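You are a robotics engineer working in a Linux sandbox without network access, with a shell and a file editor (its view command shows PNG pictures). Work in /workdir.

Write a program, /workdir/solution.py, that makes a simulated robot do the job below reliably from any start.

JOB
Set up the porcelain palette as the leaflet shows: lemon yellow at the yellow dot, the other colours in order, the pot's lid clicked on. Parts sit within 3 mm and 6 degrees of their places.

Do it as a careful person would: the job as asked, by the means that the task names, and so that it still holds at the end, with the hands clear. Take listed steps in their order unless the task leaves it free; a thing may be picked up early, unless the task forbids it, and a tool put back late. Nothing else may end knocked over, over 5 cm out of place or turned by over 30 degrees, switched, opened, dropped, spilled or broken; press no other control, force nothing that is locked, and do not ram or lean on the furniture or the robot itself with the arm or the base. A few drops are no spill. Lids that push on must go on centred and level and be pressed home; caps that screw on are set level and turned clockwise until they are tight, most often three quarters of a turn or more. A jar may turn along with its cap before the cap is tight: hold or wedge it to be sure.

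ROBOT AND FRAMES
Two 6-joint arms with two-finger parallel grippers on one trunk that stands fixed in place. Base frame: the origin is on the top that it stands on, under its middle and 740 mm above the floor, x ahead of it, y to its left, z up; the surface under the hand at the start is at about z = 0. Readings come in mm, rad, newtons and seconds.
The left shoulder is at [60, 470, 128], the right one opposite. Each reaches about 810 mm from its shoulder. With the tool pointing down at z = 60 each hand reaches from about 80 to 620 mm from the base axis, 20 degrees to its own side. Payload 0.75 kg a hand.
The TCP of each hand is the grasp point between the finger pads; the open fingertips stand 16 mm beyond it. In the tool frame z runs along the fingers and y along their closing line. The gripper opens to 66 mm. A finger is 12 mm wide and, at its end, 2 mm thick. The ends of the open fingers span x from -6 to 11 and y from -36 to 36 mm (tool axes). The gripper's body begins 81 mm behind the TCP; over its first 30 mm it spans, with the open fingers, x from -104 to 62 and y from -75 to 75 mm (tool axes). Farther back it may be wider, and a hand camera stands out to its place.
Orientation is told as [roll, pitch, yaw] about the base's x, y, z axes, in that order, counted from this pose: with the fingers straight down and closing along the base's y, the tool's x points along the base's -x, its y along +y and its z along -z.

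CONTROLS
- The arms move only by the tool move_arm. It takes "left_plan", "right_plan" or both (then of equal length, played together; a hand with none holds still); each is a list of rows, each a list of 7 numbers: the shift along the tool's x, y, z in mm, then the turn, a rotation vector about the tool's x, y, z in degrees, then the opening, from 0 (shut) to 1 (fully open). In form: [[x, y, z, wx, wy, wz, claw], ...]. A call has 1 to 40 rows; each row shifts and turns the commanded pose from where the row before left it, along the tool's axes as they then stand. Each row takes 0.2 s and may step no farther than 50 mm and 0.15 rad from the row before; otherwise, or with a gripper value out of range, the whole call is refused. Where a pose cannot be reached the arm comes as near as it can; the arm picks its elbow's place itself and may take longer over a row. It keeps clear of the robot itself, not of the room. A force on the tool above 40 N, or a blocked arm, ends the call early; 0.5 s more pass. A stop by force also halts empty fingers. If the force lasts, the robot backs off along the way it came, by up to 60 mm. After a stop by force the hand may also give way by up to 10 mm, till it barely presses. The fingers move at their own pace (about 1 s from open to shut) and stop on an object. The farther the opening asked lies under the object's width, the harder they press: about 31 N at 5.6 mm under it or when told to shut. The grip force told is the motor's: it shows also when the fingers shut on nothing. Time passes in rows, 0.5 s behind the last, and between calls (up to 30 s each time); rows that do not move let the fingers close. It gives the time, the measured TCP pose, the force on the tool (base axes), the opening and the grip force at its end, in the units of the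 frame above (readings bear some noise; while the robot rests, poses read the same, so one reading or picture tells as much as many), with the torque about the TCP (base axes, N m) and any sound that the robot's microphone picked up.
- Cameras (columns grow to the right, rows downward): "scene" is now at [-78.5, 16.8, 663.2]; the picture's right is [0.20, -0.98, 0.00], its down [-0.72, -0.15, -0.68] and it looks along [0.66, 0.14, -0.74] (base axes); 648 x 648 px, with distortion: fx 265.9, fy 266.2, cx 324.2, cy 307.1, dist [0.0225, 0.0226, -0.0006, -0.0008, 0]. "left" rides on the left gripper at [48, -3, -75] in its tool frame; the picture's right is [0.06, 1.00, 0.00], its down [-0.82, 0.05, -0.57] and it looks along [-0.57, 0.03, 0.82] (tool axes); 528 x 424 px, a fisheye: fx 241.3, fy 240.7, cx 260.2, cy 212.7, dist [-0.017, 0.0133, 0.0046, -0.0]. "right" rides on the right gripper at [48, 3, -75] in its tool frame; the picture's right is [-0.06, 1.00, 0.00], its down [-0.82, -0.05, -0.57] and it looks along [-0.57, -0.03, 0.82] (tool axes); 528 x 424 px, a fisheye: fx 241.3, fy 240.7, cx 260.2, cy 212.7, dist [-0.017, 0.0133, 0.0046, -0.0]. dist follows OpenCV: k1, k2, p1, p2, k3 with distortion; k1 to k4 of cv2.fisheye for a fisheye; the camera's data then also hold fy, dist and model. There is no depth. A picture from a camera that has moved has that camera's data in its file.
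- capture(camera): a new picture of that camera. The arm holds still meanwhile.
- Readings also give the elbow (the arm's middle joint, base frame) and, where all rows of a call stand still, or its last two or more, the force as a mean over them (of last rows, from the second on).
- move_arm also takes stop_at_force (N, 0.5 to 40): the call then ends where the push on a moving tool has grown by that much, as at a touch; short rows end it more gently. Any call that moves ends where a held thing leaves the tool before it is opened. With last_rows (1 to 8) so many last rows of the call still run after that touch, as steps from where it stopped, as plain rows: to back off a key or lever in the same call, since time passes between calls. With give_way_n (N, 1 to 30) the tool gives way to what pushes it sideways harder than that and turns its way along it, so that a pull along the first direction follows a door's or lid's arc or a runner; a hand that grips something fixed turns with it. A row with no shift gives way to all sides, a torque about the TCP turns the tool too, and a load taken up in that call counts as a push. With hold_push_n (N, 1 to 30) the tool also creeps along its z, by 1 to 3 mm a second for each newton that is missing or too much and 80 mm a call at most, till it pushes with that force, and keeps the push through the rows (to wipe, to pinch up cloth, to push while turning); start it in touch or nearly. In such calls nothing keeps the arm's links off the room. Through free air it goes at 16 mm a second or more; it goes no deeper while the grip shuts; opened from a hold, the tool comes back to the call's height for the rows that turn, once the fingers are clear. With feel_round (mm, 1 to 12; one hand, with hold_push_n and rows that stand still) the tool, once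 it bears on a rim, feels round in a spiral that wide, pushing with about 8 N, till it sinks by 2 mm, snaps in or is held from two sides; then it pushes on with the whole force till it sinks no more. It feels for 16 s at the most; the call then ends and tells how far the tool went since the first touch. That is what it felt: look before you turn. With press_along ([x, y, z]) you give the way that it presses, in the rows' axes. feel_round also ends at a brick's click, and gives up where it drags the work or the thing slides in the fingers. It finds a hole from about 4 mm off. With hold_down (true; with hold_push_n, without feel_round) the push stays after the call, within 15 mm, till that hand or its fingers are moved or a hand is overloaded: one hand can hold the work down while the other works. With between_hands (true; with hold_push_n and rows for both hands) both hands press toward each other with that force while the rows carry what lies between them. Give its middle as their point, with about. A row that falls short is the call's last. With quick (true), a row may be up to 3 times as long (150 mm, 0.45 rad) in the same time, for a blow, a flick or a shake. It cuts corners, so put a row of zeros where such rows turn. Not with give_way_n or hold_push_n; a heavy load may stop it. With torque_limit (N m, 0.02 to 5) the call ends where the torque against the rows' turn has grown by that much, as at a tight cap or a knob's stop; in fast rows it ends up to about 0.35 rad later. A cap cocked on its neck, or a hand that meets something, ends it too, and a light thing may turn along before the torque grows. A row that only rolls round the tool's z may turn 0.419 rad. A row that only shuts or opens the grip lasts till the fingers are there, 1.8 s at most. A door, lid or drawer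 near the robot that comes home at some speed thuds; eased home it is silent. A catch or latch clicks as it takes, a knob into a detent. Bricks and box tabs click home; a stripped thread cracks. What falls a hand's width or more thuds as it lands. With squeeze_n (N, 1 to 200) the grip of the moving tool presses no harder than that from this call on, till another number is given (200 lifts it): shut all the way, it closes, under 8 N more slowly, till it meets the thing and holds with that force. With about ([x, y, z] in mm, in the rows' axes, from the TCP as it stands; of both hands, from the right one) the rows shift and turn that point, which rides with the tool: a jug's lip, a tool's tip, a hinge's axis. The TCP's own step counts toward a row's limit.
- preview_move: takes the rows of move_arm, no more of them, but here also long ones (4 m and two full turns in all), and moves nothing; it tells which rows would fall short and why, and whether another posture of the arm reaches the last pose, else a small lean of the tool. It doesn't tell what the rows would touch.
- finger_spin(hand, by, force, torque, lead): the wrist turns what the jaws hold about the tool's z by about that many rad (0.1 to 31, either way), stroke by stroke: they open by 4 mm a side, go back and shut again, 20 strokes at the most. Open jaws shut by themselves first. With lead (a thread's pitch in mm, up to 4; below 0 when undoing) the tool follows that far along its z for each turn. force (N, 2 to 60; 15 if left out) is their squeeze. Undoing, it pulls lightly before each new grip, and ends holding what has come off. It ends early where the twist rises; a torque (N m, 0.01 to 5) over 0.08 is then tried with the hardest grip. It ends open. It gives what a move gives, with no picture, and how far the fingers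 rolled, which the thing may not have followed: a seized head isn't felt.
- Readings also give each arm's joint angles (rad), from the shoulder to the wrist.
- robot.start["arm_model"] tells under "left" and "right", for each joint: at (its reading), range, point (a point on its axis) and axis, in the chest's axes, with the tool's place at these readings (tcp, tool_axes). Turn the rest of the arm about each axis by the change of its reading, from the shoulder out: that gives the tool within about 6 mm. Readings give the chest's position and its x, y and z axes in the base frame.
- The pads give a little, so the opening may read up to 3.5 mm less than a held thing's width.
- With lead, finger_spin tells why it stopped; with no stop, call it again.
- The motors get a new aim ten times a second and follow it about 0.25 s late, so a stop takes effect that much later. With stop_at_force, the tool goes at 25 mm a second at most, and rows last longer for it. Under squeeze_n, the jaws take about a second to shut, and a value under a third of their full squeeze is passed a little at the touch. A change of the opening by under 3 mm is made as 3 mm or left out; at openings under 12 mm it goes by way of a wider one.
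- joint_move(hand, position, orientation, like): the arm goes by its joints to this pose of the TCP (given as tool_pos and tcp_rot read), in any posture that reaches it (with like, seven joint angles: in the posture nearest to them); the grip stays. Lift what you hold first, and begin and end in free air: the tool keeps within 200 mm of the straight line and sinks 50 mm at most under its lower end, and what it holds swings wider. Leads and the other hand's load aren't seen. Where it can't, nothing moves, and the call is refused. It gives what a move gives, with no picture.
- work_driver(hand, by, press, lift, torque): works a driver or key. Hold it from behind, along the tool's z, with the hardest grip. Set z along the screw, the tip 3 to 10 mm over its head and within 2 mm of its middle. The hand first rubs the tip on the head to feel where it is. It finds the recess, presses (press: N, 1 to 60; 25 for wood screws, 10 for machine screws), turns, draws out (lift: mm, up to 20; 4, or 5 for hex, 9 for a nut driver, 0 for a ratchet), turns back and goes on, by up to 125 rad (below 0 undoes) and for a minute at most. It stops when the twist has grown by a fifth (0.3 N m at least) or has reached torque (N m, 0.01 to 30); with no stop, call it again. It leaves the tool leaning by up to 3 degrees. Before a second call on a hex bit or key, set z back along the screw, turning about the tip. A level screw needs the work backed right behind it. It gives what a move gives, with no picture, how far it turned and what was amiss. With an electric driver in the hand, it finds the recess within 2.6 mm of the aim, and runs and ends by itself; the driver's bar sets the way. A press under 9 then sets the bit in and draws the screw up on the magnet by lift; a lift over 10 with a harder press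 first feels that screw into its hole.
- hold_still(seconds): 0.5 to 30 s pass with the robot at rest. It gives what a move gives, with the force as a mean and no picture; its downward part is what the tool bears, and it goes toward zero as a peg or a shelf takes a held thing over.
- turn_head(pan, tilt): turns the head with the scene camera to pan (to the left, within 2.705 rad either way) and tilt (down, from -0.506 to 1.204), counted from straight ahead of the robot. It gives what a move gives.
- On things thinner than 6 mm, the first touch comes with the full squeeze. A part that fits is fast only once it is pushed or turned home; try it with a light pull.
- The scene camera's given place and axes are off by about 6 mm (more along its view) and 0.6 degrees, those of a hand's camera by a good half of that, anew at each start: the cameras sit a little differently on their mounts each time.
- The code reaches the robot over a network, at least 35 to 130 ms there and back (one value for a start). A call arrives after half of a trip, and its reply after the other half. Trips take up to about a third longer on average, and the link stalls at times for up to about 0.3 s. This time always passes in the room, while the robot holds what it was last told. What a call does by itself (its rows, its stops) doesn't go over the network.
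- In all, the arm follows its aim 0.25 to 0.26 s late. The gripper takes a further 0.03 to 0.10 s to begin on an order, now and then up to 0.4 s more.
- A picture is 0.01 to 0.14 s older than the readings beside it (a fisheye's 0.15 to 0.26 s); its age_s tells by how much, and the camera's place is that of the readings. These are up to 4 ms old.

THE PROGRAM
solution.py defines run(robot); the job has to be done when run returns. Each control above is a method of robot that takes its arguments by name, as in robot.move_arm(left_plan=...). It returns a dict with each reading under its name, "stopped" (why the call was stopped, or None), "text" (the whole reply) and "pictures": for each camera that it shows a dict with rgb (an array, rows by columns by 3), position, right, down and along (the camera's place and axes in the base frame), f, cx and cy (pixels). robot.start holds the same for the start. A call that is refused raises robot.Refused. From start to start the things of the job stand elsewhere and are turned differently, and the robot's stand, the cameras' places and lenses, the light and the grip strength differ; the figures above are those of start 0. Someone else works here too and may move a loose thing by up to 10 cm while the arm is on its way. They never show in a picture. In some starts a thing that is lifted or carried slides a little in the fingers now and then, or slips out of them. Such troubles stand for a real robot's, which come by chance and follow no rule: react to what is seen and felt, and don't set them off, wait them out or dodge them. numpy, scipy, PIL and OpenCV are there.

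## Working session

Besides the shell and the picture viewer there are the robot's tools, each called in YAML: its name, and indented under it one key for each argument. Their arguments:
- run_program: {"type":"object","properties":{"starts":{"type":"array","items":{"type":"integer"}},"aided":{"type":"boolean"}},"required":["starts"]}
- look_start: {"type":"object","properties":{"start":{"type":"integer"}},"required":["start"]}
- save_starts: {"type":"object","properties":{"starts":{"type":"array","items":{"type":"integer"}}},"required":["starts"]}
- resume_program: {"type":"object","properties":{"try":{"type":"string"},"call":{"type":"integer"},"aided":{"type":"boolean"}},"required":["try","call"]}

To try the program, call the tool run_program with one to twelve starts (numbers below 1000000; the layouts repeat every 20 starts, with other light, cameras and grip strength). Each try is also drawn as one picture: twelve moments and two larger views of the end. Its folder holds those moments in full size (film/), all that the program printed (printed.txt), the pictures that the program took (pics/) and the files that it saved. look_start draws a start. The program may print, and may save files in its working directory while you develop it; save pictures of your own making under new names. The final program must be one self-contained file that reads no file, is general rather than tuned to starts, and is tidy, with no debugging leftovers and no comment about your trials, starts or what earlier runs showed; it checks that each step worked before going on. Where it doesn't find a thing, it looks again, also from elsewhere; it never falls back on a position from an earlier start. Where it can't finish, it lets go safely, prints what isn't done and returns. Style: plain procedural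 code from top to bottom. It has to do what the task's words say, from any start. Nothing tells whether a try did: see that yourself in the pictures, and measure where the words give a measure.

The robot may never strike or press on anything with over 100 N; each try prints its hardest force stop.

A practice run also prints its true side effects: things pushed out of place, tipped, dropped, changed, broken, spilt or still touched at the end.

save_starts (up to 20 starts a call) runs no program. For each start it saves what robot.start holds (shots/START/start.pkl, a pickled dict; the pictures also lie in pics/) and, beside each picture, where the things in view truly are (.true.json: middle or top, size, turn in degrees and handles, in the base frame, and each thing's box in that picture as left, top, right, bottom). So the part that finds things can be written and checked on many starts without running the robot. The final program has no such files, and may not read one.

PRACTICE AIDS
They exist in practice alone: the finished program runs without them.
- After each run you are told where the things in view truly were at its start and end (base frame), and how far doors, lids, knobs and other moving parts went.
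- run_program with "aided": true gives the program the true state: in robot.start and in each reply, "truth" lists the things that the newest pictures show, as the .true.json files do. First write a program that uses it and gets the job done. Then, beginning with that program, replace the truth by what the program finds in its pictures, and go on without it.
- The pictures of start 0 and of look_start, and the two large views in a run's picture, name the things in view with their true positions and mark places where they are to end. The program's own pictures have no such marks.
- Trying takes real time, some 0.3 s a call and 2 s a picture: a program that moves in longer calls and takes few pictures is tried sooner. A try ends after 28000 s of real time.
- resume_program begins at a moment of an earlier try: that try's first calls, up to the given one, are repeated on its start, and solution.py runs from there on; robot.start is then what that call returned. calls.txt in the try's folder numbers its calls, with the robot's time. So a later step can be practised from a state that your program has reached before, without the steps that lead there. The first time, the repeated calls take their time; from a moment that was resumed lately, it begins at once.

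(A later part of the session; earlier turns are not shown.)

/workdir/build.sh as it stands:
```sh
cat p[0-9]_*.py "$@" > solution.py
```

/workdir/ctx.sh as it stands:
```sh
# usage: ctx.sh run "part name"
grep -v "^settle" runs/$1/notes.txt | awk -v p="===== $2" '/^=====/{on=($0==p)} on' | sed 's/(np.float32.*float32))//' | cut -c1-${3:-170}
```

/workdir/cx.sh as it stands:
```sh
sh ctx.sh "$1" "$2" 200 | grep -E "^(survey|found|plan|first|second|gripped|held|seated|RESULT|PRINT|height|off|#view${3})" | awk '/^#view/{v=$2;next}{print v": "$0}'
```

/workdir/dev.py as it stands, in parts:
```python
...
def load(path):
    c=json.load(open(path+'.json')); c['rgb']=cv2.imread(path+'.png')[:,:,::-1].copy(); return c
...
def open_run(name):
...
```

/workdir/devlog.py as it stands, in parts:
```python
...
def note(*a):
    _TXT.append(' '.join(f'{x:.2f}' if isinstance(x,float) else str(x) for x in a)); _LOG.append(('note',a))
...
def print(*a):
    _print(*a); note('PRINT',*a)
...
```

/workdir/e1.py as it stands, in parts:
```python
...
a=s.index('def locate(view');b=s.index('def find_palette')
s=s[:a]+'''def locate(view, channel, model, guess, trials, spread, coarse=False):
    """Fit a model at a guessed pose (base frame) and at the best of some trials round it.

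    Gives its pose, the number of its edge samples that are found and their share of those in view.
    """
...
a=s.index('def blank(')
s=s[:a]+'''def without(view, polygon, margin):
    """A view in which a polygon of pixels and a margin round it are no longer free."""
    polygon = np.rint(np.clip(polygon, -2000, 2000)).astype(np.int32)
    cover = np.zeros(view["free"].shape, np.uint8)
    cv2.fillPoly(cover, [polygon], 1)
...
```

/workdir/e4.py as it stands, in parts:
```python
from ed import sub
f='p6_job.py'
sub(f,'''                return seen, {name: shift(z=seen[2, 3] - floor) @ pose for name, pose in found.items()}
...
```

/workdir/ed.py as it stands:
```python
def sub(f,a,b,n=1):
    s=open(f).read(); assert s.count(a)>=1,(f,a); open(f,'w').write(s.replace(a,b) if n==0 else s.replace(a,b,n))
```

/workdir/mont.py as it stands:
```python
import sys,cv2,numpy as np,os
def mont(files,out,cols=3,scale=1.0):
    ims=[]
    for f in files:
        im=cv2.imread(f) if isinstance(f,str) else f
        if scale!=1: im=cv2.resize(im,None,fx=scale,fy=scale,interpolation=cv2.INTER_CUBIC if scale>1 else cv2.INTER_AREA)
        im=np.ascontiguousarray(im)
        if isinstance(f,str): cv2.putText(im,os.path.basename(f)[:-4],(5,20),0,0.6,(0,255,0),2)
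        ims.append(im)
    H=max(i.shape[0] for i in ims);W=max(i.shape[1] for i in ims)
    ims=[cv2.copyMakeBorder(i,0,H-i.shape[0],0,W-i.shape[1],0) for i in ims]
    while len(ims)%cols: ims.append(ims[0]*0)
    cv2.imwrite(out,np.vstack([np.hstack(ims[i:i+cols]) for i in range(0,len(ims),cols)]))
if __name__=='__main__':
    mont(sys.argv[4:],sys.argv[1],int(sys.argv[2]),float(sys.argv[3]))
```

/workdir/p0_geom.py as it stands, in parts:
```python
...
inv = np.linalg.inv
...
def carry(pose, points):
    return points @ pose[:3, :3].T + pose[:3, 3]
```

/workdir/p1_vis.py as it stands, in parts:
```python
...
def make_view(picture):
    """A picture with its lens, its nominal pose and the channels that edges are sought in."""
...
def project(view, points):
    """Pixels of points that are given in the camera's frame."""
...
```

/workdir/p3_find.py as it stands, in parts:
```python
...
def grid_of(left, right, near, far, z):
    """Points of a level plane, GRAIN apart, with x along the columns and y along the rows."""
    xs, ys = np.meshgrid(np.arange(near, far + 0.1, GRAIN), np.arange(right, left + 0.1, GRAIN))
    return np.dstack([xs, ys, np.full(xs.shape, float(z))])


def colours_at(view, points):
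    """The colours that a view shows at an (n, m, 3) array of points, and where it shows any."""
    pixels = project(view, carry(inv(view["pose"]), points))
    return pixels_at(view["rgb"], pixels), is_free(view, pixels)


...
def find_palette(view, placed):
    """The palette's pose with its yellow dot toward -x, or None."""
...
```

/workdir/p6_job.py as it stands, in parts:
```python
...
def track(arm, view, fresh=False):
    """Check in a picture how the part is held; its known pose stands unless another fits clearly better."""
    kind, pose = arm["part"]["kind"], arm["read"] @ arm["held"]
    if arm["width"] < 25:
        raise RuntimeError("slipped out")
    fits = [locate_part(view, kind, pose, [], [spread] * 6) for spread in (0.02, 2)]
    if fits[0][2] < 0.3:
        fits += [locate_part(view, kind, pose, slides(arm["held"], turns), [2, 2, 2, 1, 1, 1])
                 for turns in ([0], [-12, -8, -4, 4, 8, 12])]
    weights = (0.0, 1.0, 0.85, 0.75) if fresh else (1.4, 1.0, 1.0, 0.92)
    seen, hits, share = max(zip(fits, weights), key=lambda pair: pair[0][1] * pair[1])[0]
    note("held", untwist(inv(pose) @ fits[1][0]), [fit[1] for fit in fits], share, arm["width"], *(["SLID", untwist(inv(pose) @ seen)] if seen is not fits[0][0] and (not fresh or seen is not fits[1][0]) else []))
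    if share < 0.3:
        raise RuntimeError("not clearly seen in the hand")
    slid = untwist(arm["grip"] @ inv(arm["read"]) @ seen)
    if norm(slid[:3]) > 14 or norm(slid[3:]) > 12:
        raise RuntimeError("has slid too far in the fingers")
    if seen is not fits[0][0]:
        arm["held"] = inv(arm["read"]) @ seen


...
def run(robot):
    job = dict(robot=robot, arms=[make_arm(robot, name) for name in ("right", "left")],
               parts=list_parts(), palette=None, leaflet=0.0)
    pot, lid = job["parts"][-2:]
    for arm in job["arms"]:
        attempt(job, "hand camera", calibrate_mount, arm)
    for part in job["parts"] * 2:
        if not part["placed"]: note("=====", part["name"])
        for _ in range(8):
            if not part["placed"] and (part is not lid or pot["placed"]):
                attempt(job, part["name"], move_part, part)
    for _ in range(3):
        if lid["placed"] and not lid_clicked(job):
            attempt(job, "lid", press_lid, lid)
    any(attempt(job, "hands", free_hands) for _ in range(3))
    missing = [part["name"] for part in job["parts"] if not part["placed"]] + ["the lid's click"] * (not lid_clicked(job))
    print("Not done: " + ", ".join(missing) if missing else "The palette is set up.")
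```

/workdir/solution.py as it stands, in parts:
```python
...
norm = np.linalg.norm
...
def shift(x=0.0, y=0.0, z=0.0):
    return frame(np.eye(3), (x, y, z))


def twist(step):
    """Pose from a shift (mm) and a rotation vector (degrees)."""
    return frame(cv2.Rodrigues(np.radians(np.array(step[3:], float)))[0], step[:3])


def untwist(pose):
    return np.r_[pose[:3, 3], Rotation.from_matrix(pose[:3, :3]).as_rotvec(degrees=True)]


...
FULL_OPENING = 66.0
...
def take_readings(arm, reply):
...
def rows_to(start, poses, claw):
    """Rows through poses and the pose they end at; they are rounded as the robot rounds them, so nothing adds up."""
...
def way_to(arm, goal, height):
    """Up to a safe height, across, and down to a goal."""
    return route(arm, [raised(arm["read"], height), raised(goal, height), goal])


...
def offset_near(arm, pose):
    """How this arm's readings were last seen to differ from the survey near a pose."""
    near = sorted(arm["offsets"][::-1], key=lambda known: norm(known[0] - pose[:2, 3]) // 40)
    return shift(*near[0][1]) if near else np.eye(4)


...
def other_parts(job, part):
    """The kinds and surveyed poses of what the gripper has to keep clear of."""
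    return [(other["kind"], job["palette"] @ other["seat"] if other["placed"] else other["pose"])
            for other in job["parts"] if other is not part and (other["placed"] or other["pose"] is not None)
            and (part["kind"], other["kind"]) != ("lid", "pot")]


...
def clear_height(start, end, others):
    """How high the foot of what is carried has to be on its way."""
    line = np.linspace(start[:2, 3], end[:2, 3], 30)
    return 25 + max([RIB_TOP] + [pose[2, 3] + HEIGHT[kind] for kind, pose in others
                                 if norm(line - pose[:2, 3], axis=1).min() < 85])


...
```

```bash
cd /workdir && sh cx.sh 027_start10 ochre "|palette" | grep -v height | head -70; echo; sh cx.sh 027_start14 lid | head -30
```

```text
12: survey [337.8  94.2] -1.86  17 17 1.01
12: plan right 4.01 False [0. 0. 0.]
13: found 4.00 {'ochre': 1.16, 'scarlet': 1.08, 'lamp black': 0.73}
13: first [ 238.6 -297.2    5.6] [-9.4  0.8  1.6] [-0.3 -2.3] -87.55 106 0.95
13: plan right 3.01 False [0. 0. 0.]
14: second [ 239.  -298.5    5.9] [-1.1 -2.8] -87.46 104 0.93 30.00
14: gripped 49.10 32.00
15: held [ 0.2 -0.6  0.7  0.4  0.7  0.2] [2, 78, 76, 75] 0.93 49.10
16: survey [338.1  94.3] -1.85  17 17 0.99
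16: plan left 1.01 True [ 0. 10.  0.]
17: found 2.30 {'ochre': 0.88}
17: first [153.6   6.1  -2.3] [ 4.8  2.  -4.6] [-1.9 -1.4] -5.99 110 0.98
17: plan left 0.01 True [ 0. 10.  0.]
18: second [150.3   6.   -2.3] [-1.6 -1.6] -6.40 89 0.79 30.00
18: gripped 49.10 32.10
19: held [-1.7 -1.3 -0.8  0.9 -0.7  0.4] [2, 48, 76, 80] 0.85 48.90 SLID [-1.7 -0.4 -4.3  0.4 -0.3  0.2]
20: held [ 0.2  0.6 -0.3  1.2  0.   0.1] [56, 54] 0.63 48.90
20: palette [-2.1  2.4 -2.4  2.2 -2.8 -5. ] 418 0.96
21: held [ 0.1  0.5 -0.3  1.2  0.2  0.2] [62, 61] 0.70 48.90
21: palette [-1.2 -1.7  0.8 -0.2  0.2 -0.3] 315 0.91
21: off [ 2.1  0.5 -1.6  0.2 -0.3  0.3]
22: held [ 0.   0.4 -0.   1.   0.2  0.1] [66, 62] 0.74 48.90
22: palette [0.4 0.2 0.1 0.1 0.  0. ] 326 0.91
22: off [-0.6 -0.8 -0.4 -0.1  0.2  0.4]
23: held [ 0.4  0.6 -0.9  1.   0.1  0.3] [68, 76] 0.76 48.90
23: palette [-1.5 -0.9 -0.3 -0.3 -0.  -0.2] 254 0.91
23: off [ 1.9 -0.4 -0.3  0.3 -0.2  0.3]
24: held [ 0.3  0.5 -0.7  0.8  0.2  0.2] [73, 76] 0.82 48.90
24: palette [-0.1 -0.1  0.4  0.   0.   0. ] 259 0.92
24: off [-0.1  0.5 -0.7  0.1 -0.   0.2]
25: held [ 0.6  0.5  0.1  1.2 -0.9  0.3] [43, 72] 0.82 48.90 SLID [ 0.6  0.5  0.1  1.2 -0.9  0.3]
25: palette [-0.2  0.1 -0.2  0.   0.  -0.1] 251 0.92
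25: seated? [ 1.9 -0.9  5.7  1.1 -0.8  0.1]
26: held [ 0.3  0.2 -0.2  0.5 -0.7  0.2] [72, 77] 0.82 48.90
26: palette [ 0.1 -0.1 -0.1  0.  -0.1  0. ] 266 0.90
26: off [ 0.3  0.6  0.1  0.1  0.2 -0.1]
27: held [ 0.3  0.2  0.1  0.6 -0.9  0.1] [68, 70] 0.77 48.90
27: palette [-0.4 -0.2  0.2 -0.1  0.1  0. ] 250 0.89
27: seated? [ 1.1 -1.2  4.9 -0.1  0.1 -0. ]
28: held [ 0.4  0.2  0.1  0.8 -1.   0.1] [69, 74] 0.78 48.90
28: palette [ 0.2  0.2 -0.1 -0.  -0.  -0. ] 260 0.91
28: off [-0.5  0.7 -0.7  0.2  0.  -0. ]
29: held [ 0.4  0.3  0.2  0.8 -1.   0.1] [68, 71] 0.77 48.90
29: palette [-0.4 -0.1 -0.2  0.1  0.  -0. ] 251 0.89
29: seated? [ 2.  -1.3  5.  -0.2  0.3 -0.1]
30: held [ 0.4  0.2  0.1  0.8 -1.   0.1] [65, 71] 0.74 48.90
30: palette [ 0.6 -0.2  0.3 -0.1 -0.   0.1] 263 0.90
30: off [ 0.1  0.5 -1.2  0.2 -0.2  0.3]
31: held [ 0.4  0.2  0.1  0.8 -0.9  0.1] [69, 74] 0.78 48.90
31: palette [-0.3  0.3  0.  -0.  -0.  -0. ] 258 0.91
31: seated? [-1.2 -1.1  4.6 -0.1  0.2  0.1]
32: held [ 0.3  0.2  0.2  0.7 -0.8  0. ] [69, 71] 0.78 48.90
32: palette [ 0.2 -0.  -0.1  0.   0.1  0. ] 266 0.90
32: off [ 0.2  0.2  0.4  0.   0.  -0.1]
33: held [ 0.5  0.1  0.   0.7 -1.   0. ] [67, 73] 0.76 48.90
33: palette [-0.3 -0.2  0.1 -0.  -0.1 -0.1] 249 0.90
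33: seated? [ 1.6 -0.8  4.9 -0.3  0.1 -0.1]
34: held [ 0.5  0.1  0.   0.7 -1.2  0. ] [65, 73] 0.74 48.90
34: palette [ 0.5  0.2 -0.   0.   0.1  0.1] 260 0.88
34: off [-0.8  0.6 -0.4 -0.   0.1 -0.2]
35: held [ 0.4  0.2  0.2  0.8 -1.1  0.1] [64, 69] 0.73 48.90
35: palette [-0.   0.2 -0.1 -0.  -0.  -0. ] 267 0.90
35: off [-0.6  0.2  0.1  0.1  0.1 -0.3]
36: held [ 0.4  0.2  0.1  0.9 -1.   0.1] [68, 75] 0.77 48.90
36: palette [-0.4 -0.2  0.1  0.1  0.1 -0.1] 255 0.90
36: seated? [-0.3 -1.3  4.7 -0.2  0.1 -0. ]
36: PRINT ochre: does not go in
37: survey [338.   94.3] -1.86  17 17 0.97
37: plan left 1.01 True [ 0. 10.  0.]
38: found 0.23 {'ochre': 0.88}

197: survey [337.1  77.1] 2.36  1 1 1.08
197: plan right 2.21 True [  7.3 -27.4  29.4]
198: found 0.59 {'lid': 0.97}
198: first [ 424.9 -238.2    5.5] [ 3.5 -0.4  4.9] [-0.6  4.5] -0.00 50 0.96
198: plan right 1.89 True [  7.3 -27.4  29.4]
199: second [ 426.3 -234.1    6.6] [-1.3  5.4] 0.02 49 0.94 30.00
199: gripped 54.90 26.70
200: held [-0.6 -0.2  1.6 -0.5  0.4  0. ] [5, 37, 38, 37] 0.95 54.90
201: held [-0.2  0.1  0.2  0.   0.4  0. ] [33, 33] 0.85 54.90
202: held [ 0.1 -0.4 -0.2  0.5 -0.6  0. ] [29, 34] 0.74 54.90
202: off [-0.5  0.8 -3.4  0.1  0.  -0.2]
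203: held [ 0.1 -0.5 -0.2  0.4 -0.  -0. ] [29, 30] 0.74 54.90
203: off [-0.3 -0.7  0.2 -0.1  0.1  0.1]
203: height 5.86
203: height 3.46
203: height 2.96
203: height 0.66
204: held [-0.4  0.1  1.6 -2.6 -1.9  0. ] [11, 28, 27, 31] 0.74 54.90 SLID [ 4.6 -4.7  1.2  1.7  3.8  0.1]
204: seated? [ 2.1 -3.9  1.7  1.8  3.9 -0. ]
205: held [ 1.9 -0.  -1.1 -0.6 -0.6 -0. ] [24, 27] 0.57 54.90
205: off [ 0.  -0.7  1.7 -0.1 -0.1  0.1]
205: height 8.49
205: height 8.09
205: height 7.79
205: height 7.89
205: height 7.49
205: height 5.99
205: height 5.59
205: height 5.29
206: held [-2.5  2.9  0.9 -1.2 -3.2  0. ] [1, 18, 14, 30] 0.75 54.90 SLID [  0.6   0.8   0.4  -6.1 -11.1  -0.2]
```

```bash
cd /workdir && python3 - <<'EOF'
import json
T=json.load(open('shots/7/pics/000_scene.true.json'))
print(json.dumps(T[:2] if isinstance(T,list) else T)[:900])
EOF
cat > t45.py <<'EOF'
from dev import *
ims=[]
for n in range(20):
    v=make_view(load(f'shots/{n}/pics/000_scene'));p=find_palette(v,[])
    c=project(v,carry(inv(v['pose']),np.array([p[0,3]+215,p[1,3],130.]))).astype(int)
    im=load(f'shots/{n}/pics/000_scene')['rgb'][:,:,::-1];x,y=np.clip(c,(70,55),(578,593))
    ims.append(cv2.resize(im[y-55:y+55,x-70:x+70],None,fx=2.3,fy=2.3,interpolation=cv2.INTER_CUBIC))
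mont(ims,'v/a.png',5)
EOF
python3 t45.py
```

```text
{"time_s": 0.0, "things": [{"name": "porcelain palette", "centre": [351.0, 80.0, 7.0], "size": [258.0, 258.0, 14.0], "yaw": -95.0, "tilt": 0, "foot_top_z": [0.0, 14.0], "box": [263, 254, 368, 343]}, {"name": "lemon yellow paint well", "centre": [325.0, 388.0, 14.0], "size": [49.0, 50.0, 20.0], "yaw": -100.0, "tilt": 0, "foot_top_z": [4.0, 24.0], "box": [198, 280, 220, 300]}, {"name": "ochre paint well", "centre": [241.0, -318.0, 14.0], "size": [49.0, 50.0, 20.0], "yaw": -90.0, "tilt": 0, "foot_top_z": [4.0, 24.0], "box": [459, 333, 481, 354]}, {"name": "orange paint well", "centre": [245.0, 478.0, 14.0], "size": [49.0, 50.0, 20.0], "yaw": -90.0, "tilt": 0, "foot_top_z": [4.0, 24.0], "box": [154, 301, 178, 322]}, {"name": "scarlet paint well", "centre": [329.0, -317.0, 14.0], "size": [49.0, 50.0, 20.0], "yaw": 85.0, "tilt": 0, "foot_top_z": [4.0, 24.0], "box": [455, 303, 477, 324]}, {"nam
```

View /workdir/v/a.png

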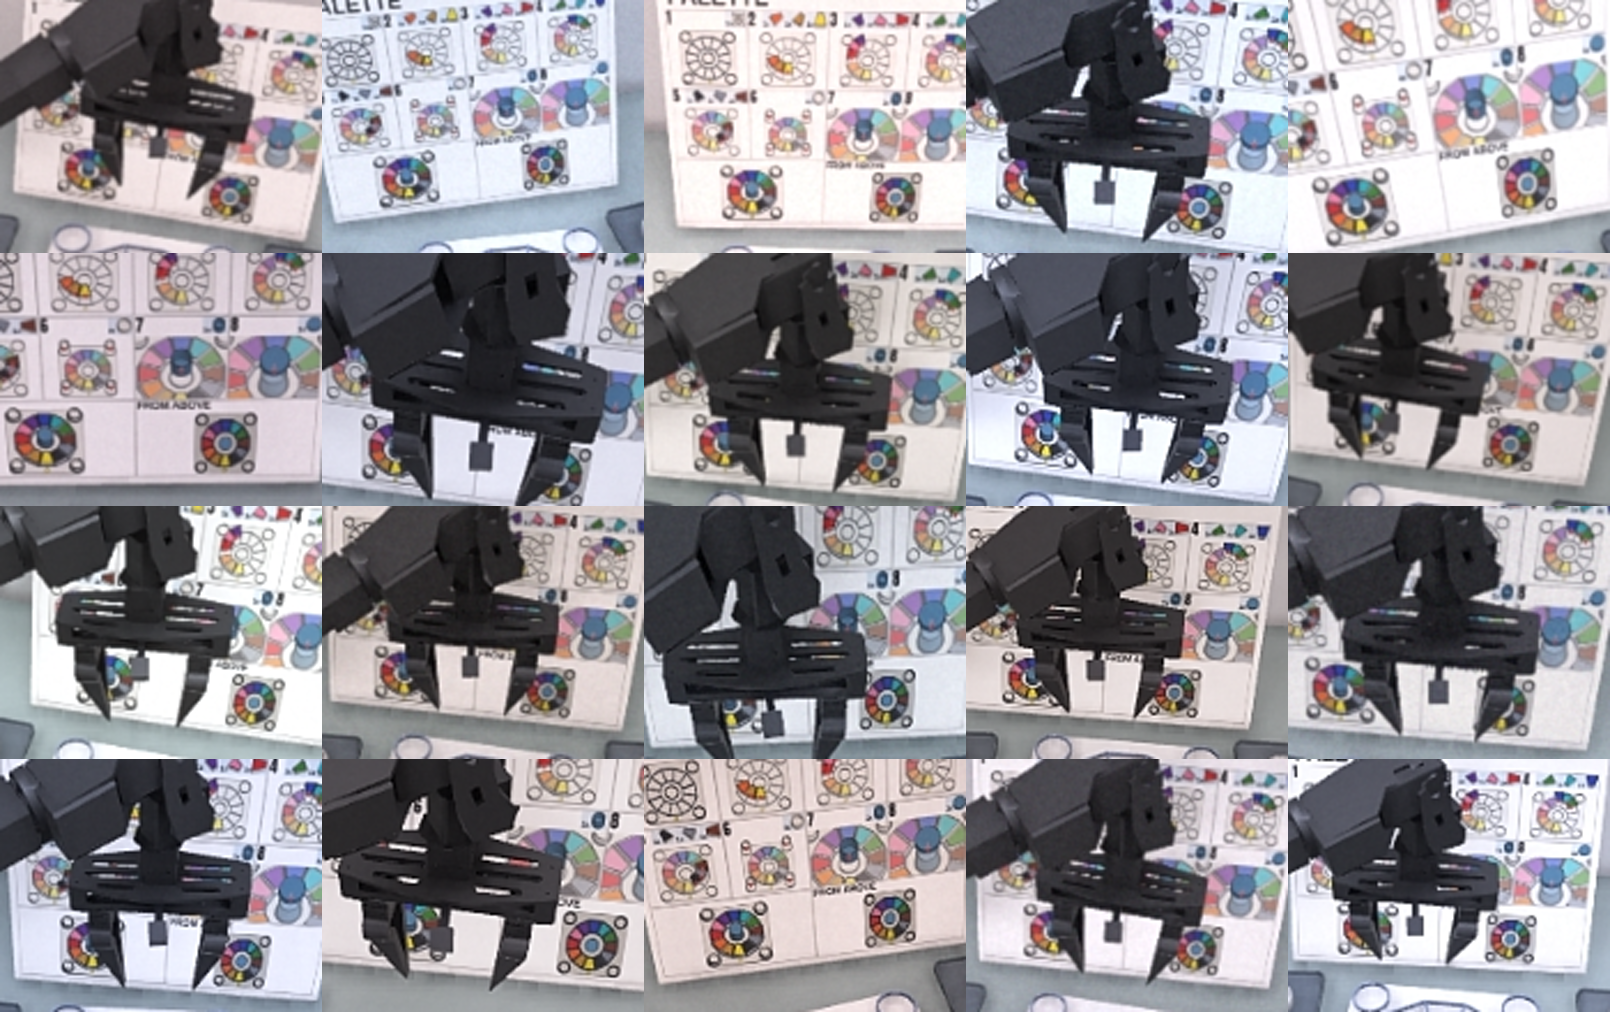

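```bash
cd /workdir && python3 - <<'EOF'
from ed import sub
sub('p6_job.py','''    if fits[0][2] < 0.3:
''','''    if fits[0][2] < 0.3 and (fits[1][2] < 0.6 or fits[1][0][2, 3] < pose[2, 3] - 1.5):
''')
EOF
cat > devdrop.py <<'EOF'

_rng=[None];_dropped=set()
_put_in=put_in
def put_in(job,part,plan):
    arm=plan['arm']
    if _rng[0] is None: _rng[0]=np.random.default_rng(int(abs(job['palette'][0,3]*1000)))
    if part['name'] in _dropped: return _put_in(job,part,plan)
    _dropped.add(part['name'])
    seat = inv(job["palette"]) @ plan["goal"]
    palette = offset_near(arm, plan["goal"]) @ job["palette"]
    goal = shift(z=45) @ palette @ seat @ inv(arm["held"])
    height = clear_height(arm["read"], goal, other_parts(job, part)) + goal[2, 3] - seat[2, 3] - 45
    poses=way_to(arm,goal,height);poses+=poses[-1:]*2
    steps=[arm['aim']]
    for pose in poses:
        last, step = steps[-1], untwist(inv(steps[-1]) @ pose)
        count = int(max(1, np.ceil(max(norm(step[:3]) / 45, norm(step[3:]) / 8))))
        steps += [last @ twist(step * k / count) for k in range(1, count + 1)]
    r=int(_rng[0].integers(min(3,len(steps)-3),len(steps)-2))
    rows,arm['aim']=rows_to(steps[0],steps[1:r+3],0.0)
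    for row in rows[r:]: row[6]=1.0
    for first in range(0,len(rows),40): take_readings(arm,arm['robot'].move_arm(**{arm['name']+'_plan':rows[first:first+40]}))
    note('DROP',part['name'],r,len(steps),(steps[r+1]@arm['held'])[:3,3])
    arm['part']=None;arm['opening']=FULL_OPENING
    raise RuntimeError('dropped on purpose')
EOF
sh build.sh devlog.py devdrop.py && sed -i 's/for part in job\["parts"\] \* 2:/for part in job["parts"]:/; s/^        for _ in range(8):/        for _ in range(6):/' solution.py && python3 -c "import solution"
```

```text
(no output)
```

run_program:
  starts: [15,16,17,18]

```text
start 15: the program ran to its end; ended at 2699 s after 1455 calls; force stops 0; side effects: none; picture: runs/028_start15/film.png
truly, at the start (base frame, mm): porcelain palette middle [349.0, 79.0, 7.0], turned -85.0 degrees; lemon yellow paint well middle [315.0, 393.0, 14.0], turned -95.0 degrees; ochre paint well middle [243.0, -301.0, 14.0], turned -93.0 degrees; orange paint well middle [227.0, 475.0, 14.0], turned -85.0 degrees; scarlet paint well middle [331.0, -305.0, 14.0], turned 82.0 degrees; rose paint well middle [228.0, 311.0, 14.0], turned -90.0 degrees; violet paint well middle [251.0, -137.0, 14.0], turned -88.0 degrees; ultramarine paint well middle [339.0, -141.0, 14.0], turned 82.0 degrees; turquoise paint well middle [316.0, 311.0, 14.0], turned 90.0 degrees; sap green paint well middle [227.0, 393.0, 14.0], turned 95.0 degrees; burnt sienna paint well middle [247.0, -219.0, 14.0], turned 82.0 degrees; slate grey paint well middle [315.0, 475.0, 14.0], turned 90.0 degrees; lamp black paint well middle [335.0, -223.0, 14.0], turned -88.0 degrees; small mixing cup middle [403.0, 475.0, 14.0], turned -90.0 degrees; small mixing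 cup middle [404.0, 311.0, 14.0], turned -90.0 degrees; small mixing cup middle [427.0, -146.0, 14.0], turned -93.0 degrees
truly, at the end (base frame, mm): porcelain palette middle [350.0, 79.0, 7.0], turned -86.0 degrees; lemon yellow paint well middle [275.0, 74.0, 18.0], turned 95.0 degrees; ochre paint well middle [283.0, 112.0, 18.0], turned 64.0 degrees; orange paint well middle [308.0, 141.0, 18.0], turned 35.0 degrees; scarlet paint well middle [345.0, 153.0, 18.0], turned 4.0 degrees; rose paint well middle [383.0, 147.0, 18.0], turned -26.0 degrees; violet paint well middle [408.0, 106.0, 24.0], turned 55.0 degrees; ultramarine paint well middle [181.0, -69.0, 10.0], turned -76.0 degrees; turquoise paint well middle [417.0, 47.0, 18.0], turned -116.0 degrees; sap green paint well middle [392.0, 17.0, 18.0], turned -146.0 degrees; burnt sienna paint well middle [355.0, 5.0, 18.0], turned -176.0 degrees; slate grey paint well middle [317.0, 12.0, 18.0], turned 154.0 degrees; lamp black paint well middle [288.0, 36.0, 18.0], turned 124.0 degrees; small mixing cup middle [276.0, 209.0, 16.0], turned 111.0 degrees; small mixing cup middle [443.0, 187.0, 18.0], turned -2.0 degrees; small mixing cup middle [242.0, 173.0, 18.0], turned -91.0 degrees
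lemon yellow: dropped on purpose
ochre: dropped on purpose
orange: dropped on purpose
scarlet: dropped on purpose
rose: dropped on purpose
violet: dropped on purpose
violet: not found
violet: not found
violet: not found
violet: not found
ultramarine: dropped on purpose
ultramarine: has slid too far in the fingers
ultramarine: has slid too far in the fingers
ultramarine: not clearly seen in the hand
ultramarine: not clearly seen in the hand
turquoise: dropped on purpose
turquoise: not where it was seen
sap green: dropped on purpose
burnt sienna: dropped on purpose
slate grey: dropped on purpose
lamp black: dropped on purpose
cup 1: dropped on purpose
cup 2: not where it was seen
cup 2: dropped on purpose
cup 2: no grip is free and within reach
cup 3: not where it was seen
cup 3: no grip is free and within reach
cup 3: no grip is free and within reach
cup 3: no grip is free and within reach
cup 3: no grip is free and within reach
cup 3: no grip is free and within reach
cup 4: dropped on purpose
pot: dropped on purpose
lid: dropped on purpose
Not done: violet, ultramarine, cup 3

start 16: the program ran to its end; ended at 2571 s after 1476 calls; force stops 0; side effects: none; picture: runs/028_start16/film.png
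truly, at the start (base frame, mm): porcelain palette middle [300.0, 88.0, 7.0], turned -84.0 degrees; lemon yellow paint well middle [323.0, 396.0, 14.0], turned -92.0 degrees; ochre paint well middle [241.0, -309.0, 14.0], turned -92.0 degrees; orange paint well middle [231.0, 474.0, 14.0], turned -82.0 degrees; scarlet paint well middle [329.0, -312.0, 14.0], turned 83.0 degrees; rose paint well middle [239.0, 310.0, 14.0], turned -87.0 degrees; violet paint well middle [246.0, -146.0, 14.0], turned -87.0 degrees; ultramarine paint well middle [334.0, -148.0, 14.0], turned 83.0 degrees; turquoise paint well middle [326.0, 314.0, 14.0], turned 93.0 degrees; sap green paint well middle [235.0, 392.0, 14.0], turned 98.0 degrees; burnt sienna paint well middle [244.0, -228.0, 14.0], turned 83.0 degrees; slate grey paint well middle [319.0, 478.0, 14.0], turned 93.0 degrees; lamp black paint well middle [332.0, -230.0, 14.0], turned -87.0 degrees; small mixing cup middle [407.0, 482.0, 14.0], turned -87.0 degrees; small mixing cup middle [414.0, 318.0, 14.0], turned -87.0 degrees; small mixing cup middle [422.0, -151.0, 14.0], turned -92.0 degrees
truly, at the end (base frame, mm): porcelain palette middle [300.0, 88.0, 7.0], turned -84.0 degrees; lemon yellow paint well middle [230.0, 285.0, 21.0], turned -91.0 degrees; ochre paint well middle [231.0, 119.0, 18.0], turned 65.0 degrees; orange paint well middle [97.0, -2.0, 10.0], turned -91.0 degrees; scarlet paint well middle [292.0, 163.0, 18.0], turned 6.0 degrees; rose paint well middle [317.0, 142.0, 31.0], turned -9.0 degrees; violet paint well middle [245.0, -148.0, 14.0], turned -87.0 degrees; ultramarine paint well middle [374.0, 95.0, 18.0], turned -84.0 degrees; turquoise paint well middle [368.0, 56.0, 18.0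], turned -115.0 degrees; sap green paint well middle [287.0, 346.0, 29.0], turned 107.0 degrees; burnt sienna paint well middle [307.0, 13.0, 18.0], turned -175.0 degrees; slate grey paint well middle [269.0, 20.0, 18.0], turned 156.0 degrees; lamp black paint well middle [238.0, 44.0, 18.0], turned 126.0 degrees; small mixing cup middle [391.0, 198.0, 18.0], turned -69.0 degrees; small mixing cup middle [189.0, 179.0, 18.0], turned -161.0 degrees; small mixing cup middle [410.0, -2.0, 18.0], turned -14.0 degrees
lemon yellow: dropped on purpose
lemon yellow: no grip is free and within reach
lemon yellow: no grip is free and within reach
lemon yellow: no grip is free and within reach
lemon yellow: no grip is free and within reach
lemon yellow: no grip is free and within reach
ochre: dropped on purpose
scarlet: dropped on purpose
rose: dropped on purpose
rose: not where it was seen
rose: not found
rose: not where it was seen
rose: not found
violet: no grip is free and within reach
violet: no grip is free and within reach
violet: no grip is free and within reach
violet: no grip is free and within reach
violet: no grip is free and within reach
violet: no grip is free and within reach
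ultramarine: dropped on purpose
turquoise: dropped on purpose
sap green: dropped on purpose
sap green: not found
sap green: not found
sap green: not found
sap green: not found
sap green: not found
burnt sienna: dropped on purpose
slate grey: dropped on purpose
lamp black: dropped on purpose
cup 1: dropped on purpose
cup 2: dropped on purpose
cup 3: dropped on purpose
cup 4: dropped on purpose
cup 4: not where it was seen
pot: dropped on purpose
pot: not where it was seen
pot: missed
pot: not where it was seen
pot: missed
pot: not where it was seen
Not done: lemon yellow, orange, rose, violet, sap green, pot, lid, the lid's click

start 17: the program ran to its end; ended at 2817 s after 1563 calls; force stops 0; side effects: none; picture: runs/028_start17/film.png
truly, at the start (base frame, mm): porcelain palette middle [306.0, -130.0, 7.0], turned -85.0 degrees; lemon yellow paint well middle [306.0, 196.0, 14.0], turned -94.0 degrees; ochre paint well middle [254.0, -515.0, 14.0], turned -89.0 degrees; orange paint well middle [217.0, 277.0, 14.0], turned -84.0 degrees; scarlet paint well middle [342.0, -514.0, 14.0], turned 86.0 degrees; rose paint well middle [219.0, 113.0, 14.0], turned -89.0 degrees; violet paint well middle [251.0, -351.0, 14.0], turned -84.0 degrees; ultramarine paint well middle [339.0, -350.0, 14.0], turned 86.0 degrees; turquoise paint well middle [307.0, 115.0, 14.0], turned 91.0 degrees; sap green paint well middle [218.0, 195.0, 14.0], turned 96.0 degrees; burnt sienna paint well middle [252.0, -433.0, 14.0], turned 86.0 degrees; slate grey paint well middle [305.0, 278.0, 14.0], turned 91.0 degrees; lamp black paint well middle [340.0, -432.0, 14.0], turned -84.0 degrees; small mixing cup middle [393.0, 280.0, 14.0], turned -89.0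 degrees; small mixing cup middle [395.0, 116.0, 14.0], turned -89.0 degrees; small mixing cup middle [427.0, -348.0, 14.0], turned -89.0 degrees
truly, at the end (base frame, mm): porcelain palette middle [306.0, -130.0, 7.0], turned -85.0 degrees; lemon yellow paint well middle [267.0, 83.0, 14.0], turned -10.0 degrees; ochre paint well middle [238.0, -98.0, 18.0], turned 65.0 degrees; orange paint well middle [263.0, -69.0, 18.0], turned 35.0 degrees; scarlet paint well middle [299.0, -56.0, 18.0], turned 5.0 degrees; rose paint well middle [339.0, -62.0, 18.0], turned -25.0 degrees; violet paint well middle [368.0, -87.0, 18.0], turned -55.0 degrees; ultramarine paint well middle [380.0, -124.0, 18.0], turned -85.0 degrees; turquoise paint well middle [374.0, -163.0, 18.0], turned -115.0 degrees; sap green paint well middle [349.0, -192.0, 18.0], turned -145.0 degrees; burnt sienna paint well middle [313.0, -206.0, 18.0], turned -175.0 degrees; slate grey paint well middle [274.0, -198.0, 18.0], turned 155.0 degrees; lamp black paint well middle [245.0, -174.0, 18.0], turned 125.0 degrees; small mixing cup middle [197.0, -38.0, 18.0], turned 171.0 degrees; small mixing cup middle [255.0, -16.0, 21.0], turned -121.0 degrees; small mixing cup middle [399.0, -21.0, 18.0], turned 43.0 degrees
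lemon yellow: dropped on purpose
lemon yellow: not found
lemon yellow: not found
lemon yellow: not found
lemon yellow: not found
lemon yellow: not found
ochre: dropped on purpose
orange: not clearly seen
orange: dropped on purpose
scarlet: dropped on purpose
rose: dropped on purpose
violet: dropped on purpose
ultramarine: dropped on purpose
turquoise: dropped on purpose
sap green: dropped on purpose
burnt sienna: dropped on purpose
slate grey: dropped on purpose
lamp black: dropped on purpose
cup 1: dropped on purpose
cup 1: no grip is free and within reach
cup 2: dropped on purpose
cup 2: no grip is free and within reach
cup 3: no grip is free and within reach
cup 3: no grip is free and within reach
cup 3: no grip is free and within reach
cup 3: no grip is free and within reach
cup 3: no grip is free and within reach
cup 3: no grip is free and within reach
cup 4: not found
cup 4: not found
cup 4: not found
cup 4: not found
cup 4: not found
cup 4: not found
pot: dropped on purpose
lid: dropped on purpose
lid: not found
lid: not found
lid: not found
lid: not found
lid: not found
Not done: lemon yellow, cup 3, cup 4, lid, the lid's click

start 18: the program ran to its end; ended at 2254 s after 1206 calls; force stops 1, the hardest at 40 N; side effects: none; picture: runs/028_start18/film.png
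truly, at the start (base frame, mm): porcelain palette middle [333.0, 71.0, 7.0], turned -93.0 degrees; lemon yellow paint well middle [329.0, 403.0, 14.0], turned -97.0 degrees; ochre paint well middle [248.0, -324.0, 14.0], turned -84.0 degrees; orange paint well middle [244.0, 488.0, 14.0], turned -87.0 degrees; scarlet paint well middle [336.0, -315.0, 14.0], turned 91.0 degrees; rose paint well middle [238.0, 325.0, 14.0], turned -92.0 degrees; violet paint well middle [232.0, -161.0, 14.0], turned -79.0 degrees; ultramarine paint well middle [320.0, -152.0, 14.0], turned 91.0 degrees; turquoise paint well middle [326.0, 321.0, 14.0], turned 88.0 degrees; sap green paint well middle [241.0, 407.0, 14.0], turned 93.0 degrees; burnt sienna paint well middle [240.0, -242.0, 14.0], turned 91.0 degrees; slate grey paint well middle [332.0, 485.0, 14.0], turned 88.0 degrees; lamp black paint well middle [328.0, -234.0, 14.0], turned -79.0 degrees; small mixing cup middle [420.0, 482.0, 14.0], turned -92.0 degrees; small mixing cup middle [414.0, 318.0, 14.0], turned -92.0 degrees; small mixing cup middle [407.0, -143.0, 14.0], turned -84.0 degrees
truly, at the end (base frame, mm): porcelain palette middle [333.0, 71.0, 7.0], turned -93.0 degrees; lemon yellow paint well middle [257.0, 75.0, 18.0], turned 87.0 degrees; ochre paint well middle [270.0, 113.0, 18.0], turned 57.0 degrees; orange paint well middle [298.0, 138.0, 18.0], turned 27.0 degrees; scarlet paint well middle [337.0, 146.0, 18.0], turned -3.0 degrees; rose paint well middle [374.0, 134.0, 18.0], turned -33.0 degrees; violet paint well middle [400.0, 105.0, 18.0], turned -63.0 degrees; ultramarine paint well middle [408.0, 67.0, 18.0], turned -93.0 degrees; turquoise paint well middle [396.0, 30.0, 18.0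], turned -123.0 degrees; sap green paint well middle [366.0, 4.0, 18.0], turned -153.0 degrees; burnt sienna paint well middle [328.0, -4.0, 18.0], turned 177.0 degrees; slate grey paint well middle [292.0, 8.0, 18.0], turned 147.0 degrees; lamp black paint well middle [264.0, -64.0, 16.0], turned 84.0 degrees; small mixing cup middle [440.0, 166.0, 18.0], turned 87.0 degrees; small mixing cup middle [284.0, 211.0, 16.0], turned -160.0 degrees; small mixing cup middle [238.0, 178.0, 18.0], turned -79.0 degrees
lemon yellow: dropped on purpose
ochre: dropped on purpose
orange: dropped on purpose
scarlet: dropped on purpose
rose: dropped on purpose
violet: dropped on purpose
ultramarine: dropped on purpose
turquoise: dropped on purpose
sap green: dropped on purpose
burnt sienna: dropped on purpose
slate grey: dropped on purpose
lamp black: dropped on purpose
lamp black: not found
lamp black: no grip is free and within reach
lamp black: not found
lamp black: no grip is free and within reach
lamp black: no grip is free and within reach
cup 1: dropped on purpose
cup 2: not where it was seen
cup 2: dropped on purpose
cup 2: no grip is free and within reach
cup 2: stopped in row 3 (left hand): the force on the tool passed its limit at 40 N (the readings are from after the stop); the commanded pose is now the measured one
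cup 3: not where it was seen
cup 3: no grip is free and within reach
cup 3: no grip is free and within reach
cup 3: no grip is free and within reach
cup 3: no grip is free and within reach
cup 3: no grip is free and within reach
cup 4: dropped on purpose
pot: no grip is free and within reach
pot: no grip is free and within reach
pot: no grip is free and within reach
pot: no grip is free and within reach
pot: no grip is free and within reach
pot: no grip is free and within reach
Not done: lamp black, cup 3, pot, lid, the lid's click
```

```bash
cd /workdir && ls runs | tail -5 && for s in 15 16 17 18; do echo "== $s"; grep -E "^DROP" runs/028_start$s/notes.txt | cut -c1-80 | tr '\n' ';'; echo; done; cat > t46.py <<'EOF'
from dev import *
ims=[]
for s in(15,16,17,18):
    L,view=open_run(f'028_start{s}');V=[l[1] for l in L if l[0]=='view']
    i=[k for k,p in enumerate(V) if p['model']!='fisheye' and abs(p['along'][1]-V[2]['along'][1])<.3][-1]
    v=view(i);g=grid_of(560,-560,60,540,18)[::-1,::-1].transpose(1,0,2)
    g=cv2.resize(g,None,fx=2,fy=2);rgb=colours_at(v,g)[0];ims.append(np.clip(rgb,0,255).astype(np.uint8)[:,150:-150,::-1].copy());print(s,i,len(V))
mont(ims,'v/a.png',2)
EOF
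python3 t46.py
```

```text
027_start9
028_start15
028_start16
028_start17
028_start18
== 15
DROP lemon yellow 13 28 [291.9 223.   77.7];DROP ochre 7 20 [222.4  55.6  63.4];DROP orange 11 15 [313.1 141.3  61. ];DROP scarlet 10 13 [348.8 156.1  61.9];DROP rose 6 15 [325.5 216.1  56.8];DROP violet 10 15 [415.8 123.3  65.1];DROP ultramarine 3 17 [200.4 -52.3  67.8];DROP turquoise 16 32 [374.9 159.   58.1];DROP sap green 3 26 [203.6  33.6  69.4];DROP burnt sienna 10 18 [332.4 -42.8  65.9];DROP slate grey 19 22 [321.9  11.9  59.1];DROP lamp black 10 26 [317.1 -97.7  67. ];DROP cup 1 10 19 [433.9 275.5  80.4];DROP cup 2 30 40 [273.7 193.7  59.5];DROP cup 4 10 16 [454.  -34.5  67.7];DROP pot 10 16 [363.  107.7  60.6];DROP lid 4 16 [ 397.3 -116.4   78.8];
== 16
DROP lemon yellow 7 28 [288.7 296.   55.5];DROP ochre 17 27 [235.2  12.5  61. ];DROP scarlet 8 12 [291.2 168.4  62.2];DROP rose 9 14 [327.7 158.2  61.6];DROP ultramarine 10 33 [340.5 -71.2  88.5];DROP turquoise 9 23 [218.7  79.4  82.6];DROP sap green 6 22 [263.2 278.5  77.6];DROP burnt sienna 9 19 [289.2 -81.4  61.9];DROP slate grey 17 22 [267.6  25.   79.3];DROP lamp black 11 25 [283.8 -82.7  68. ];DROP cup 1 6 16 [398.8 339.1  80.4];DROP cup 2 14 41 [326.7 269.9  79.3];DROP cup 3 8 17 [ 280.1 -124.3   60.9];DROP cup 4 9 14 [415.1  -9.6  62. ];DROP pot 29 33 [300.1  94.1  58.5];
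== 17
DROP lemon yellow 9 29 [278.3  71.2  84.4];DROP ochre 11 25 [ 237.2 -287.5   54.7];DROP orange 4 11 [230.5 -28.5  66.6];DROP scarlet 13 21 [ 314.4 -138.8   57.1];DROP rose 10 14 [345.4 -59.5  65.7];DROP violet 11 15 [373.7 -85.7  58. ];DROP ultramarine 11 29 [ 364.6 -246.5   58.1];DROP turquoise 4 15 [248.4 -37.7  65.5];DROP sap green 7 15 [ 296.5 -119.2   64.6];DROP burnt sienna 5 18 [ 280.3 -349.9   57.1];DROP slate grey 11 14 [ 280.9 -192.9   63.3];DROP lamp black 6 32 [ 318.9 -375.2   59.1];DROP cup 1 9 16 [403.   36.9  83. ];DROP cup 2 14 17 [208.4 -42.8  64. ];DROP pot 9 13 [ 308.9 -128.5   63.6];DROP lid 12 16 [ 312.3 -128.3   97.4];
== 18
DROP lemon yellow 11 30 [299.5 266.2  78. ];DROP ochre 11 14 [274.  102.   66.7];DROP orange 13 20 [294.9 179.3  59.8];DROP scarlet 11 14 [340.9 140.8  64.3];DROP rose 10 13 [380.3 129.7  60.7];DROP violet 6 16 [324.3 -22.7  76.6];DROP ultramarine 3 30 [ 329.1 -122.    62.8];DROP turquoise 8 25 [354.3 203.9  63.7];DROP sap green 11 22 [321.4 161.8  60.6];DROP burnt sienna 7 16 [299.2 -88.9  58.6];DROP slate grey 12 23 [306.2 174.3  82.4];DROP lamp black 19 28 [278.8  -6.9  62.9];DROP cup 1 23 31 [440.2 181.9  84.2];DROP cup 2 37 43 [247.8 179.7  58. ];DROP cup 4 6 14 [ 430.9 -126.1   57.6];
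15 369 381
16 395 407
17 471 482
18 316 317
```

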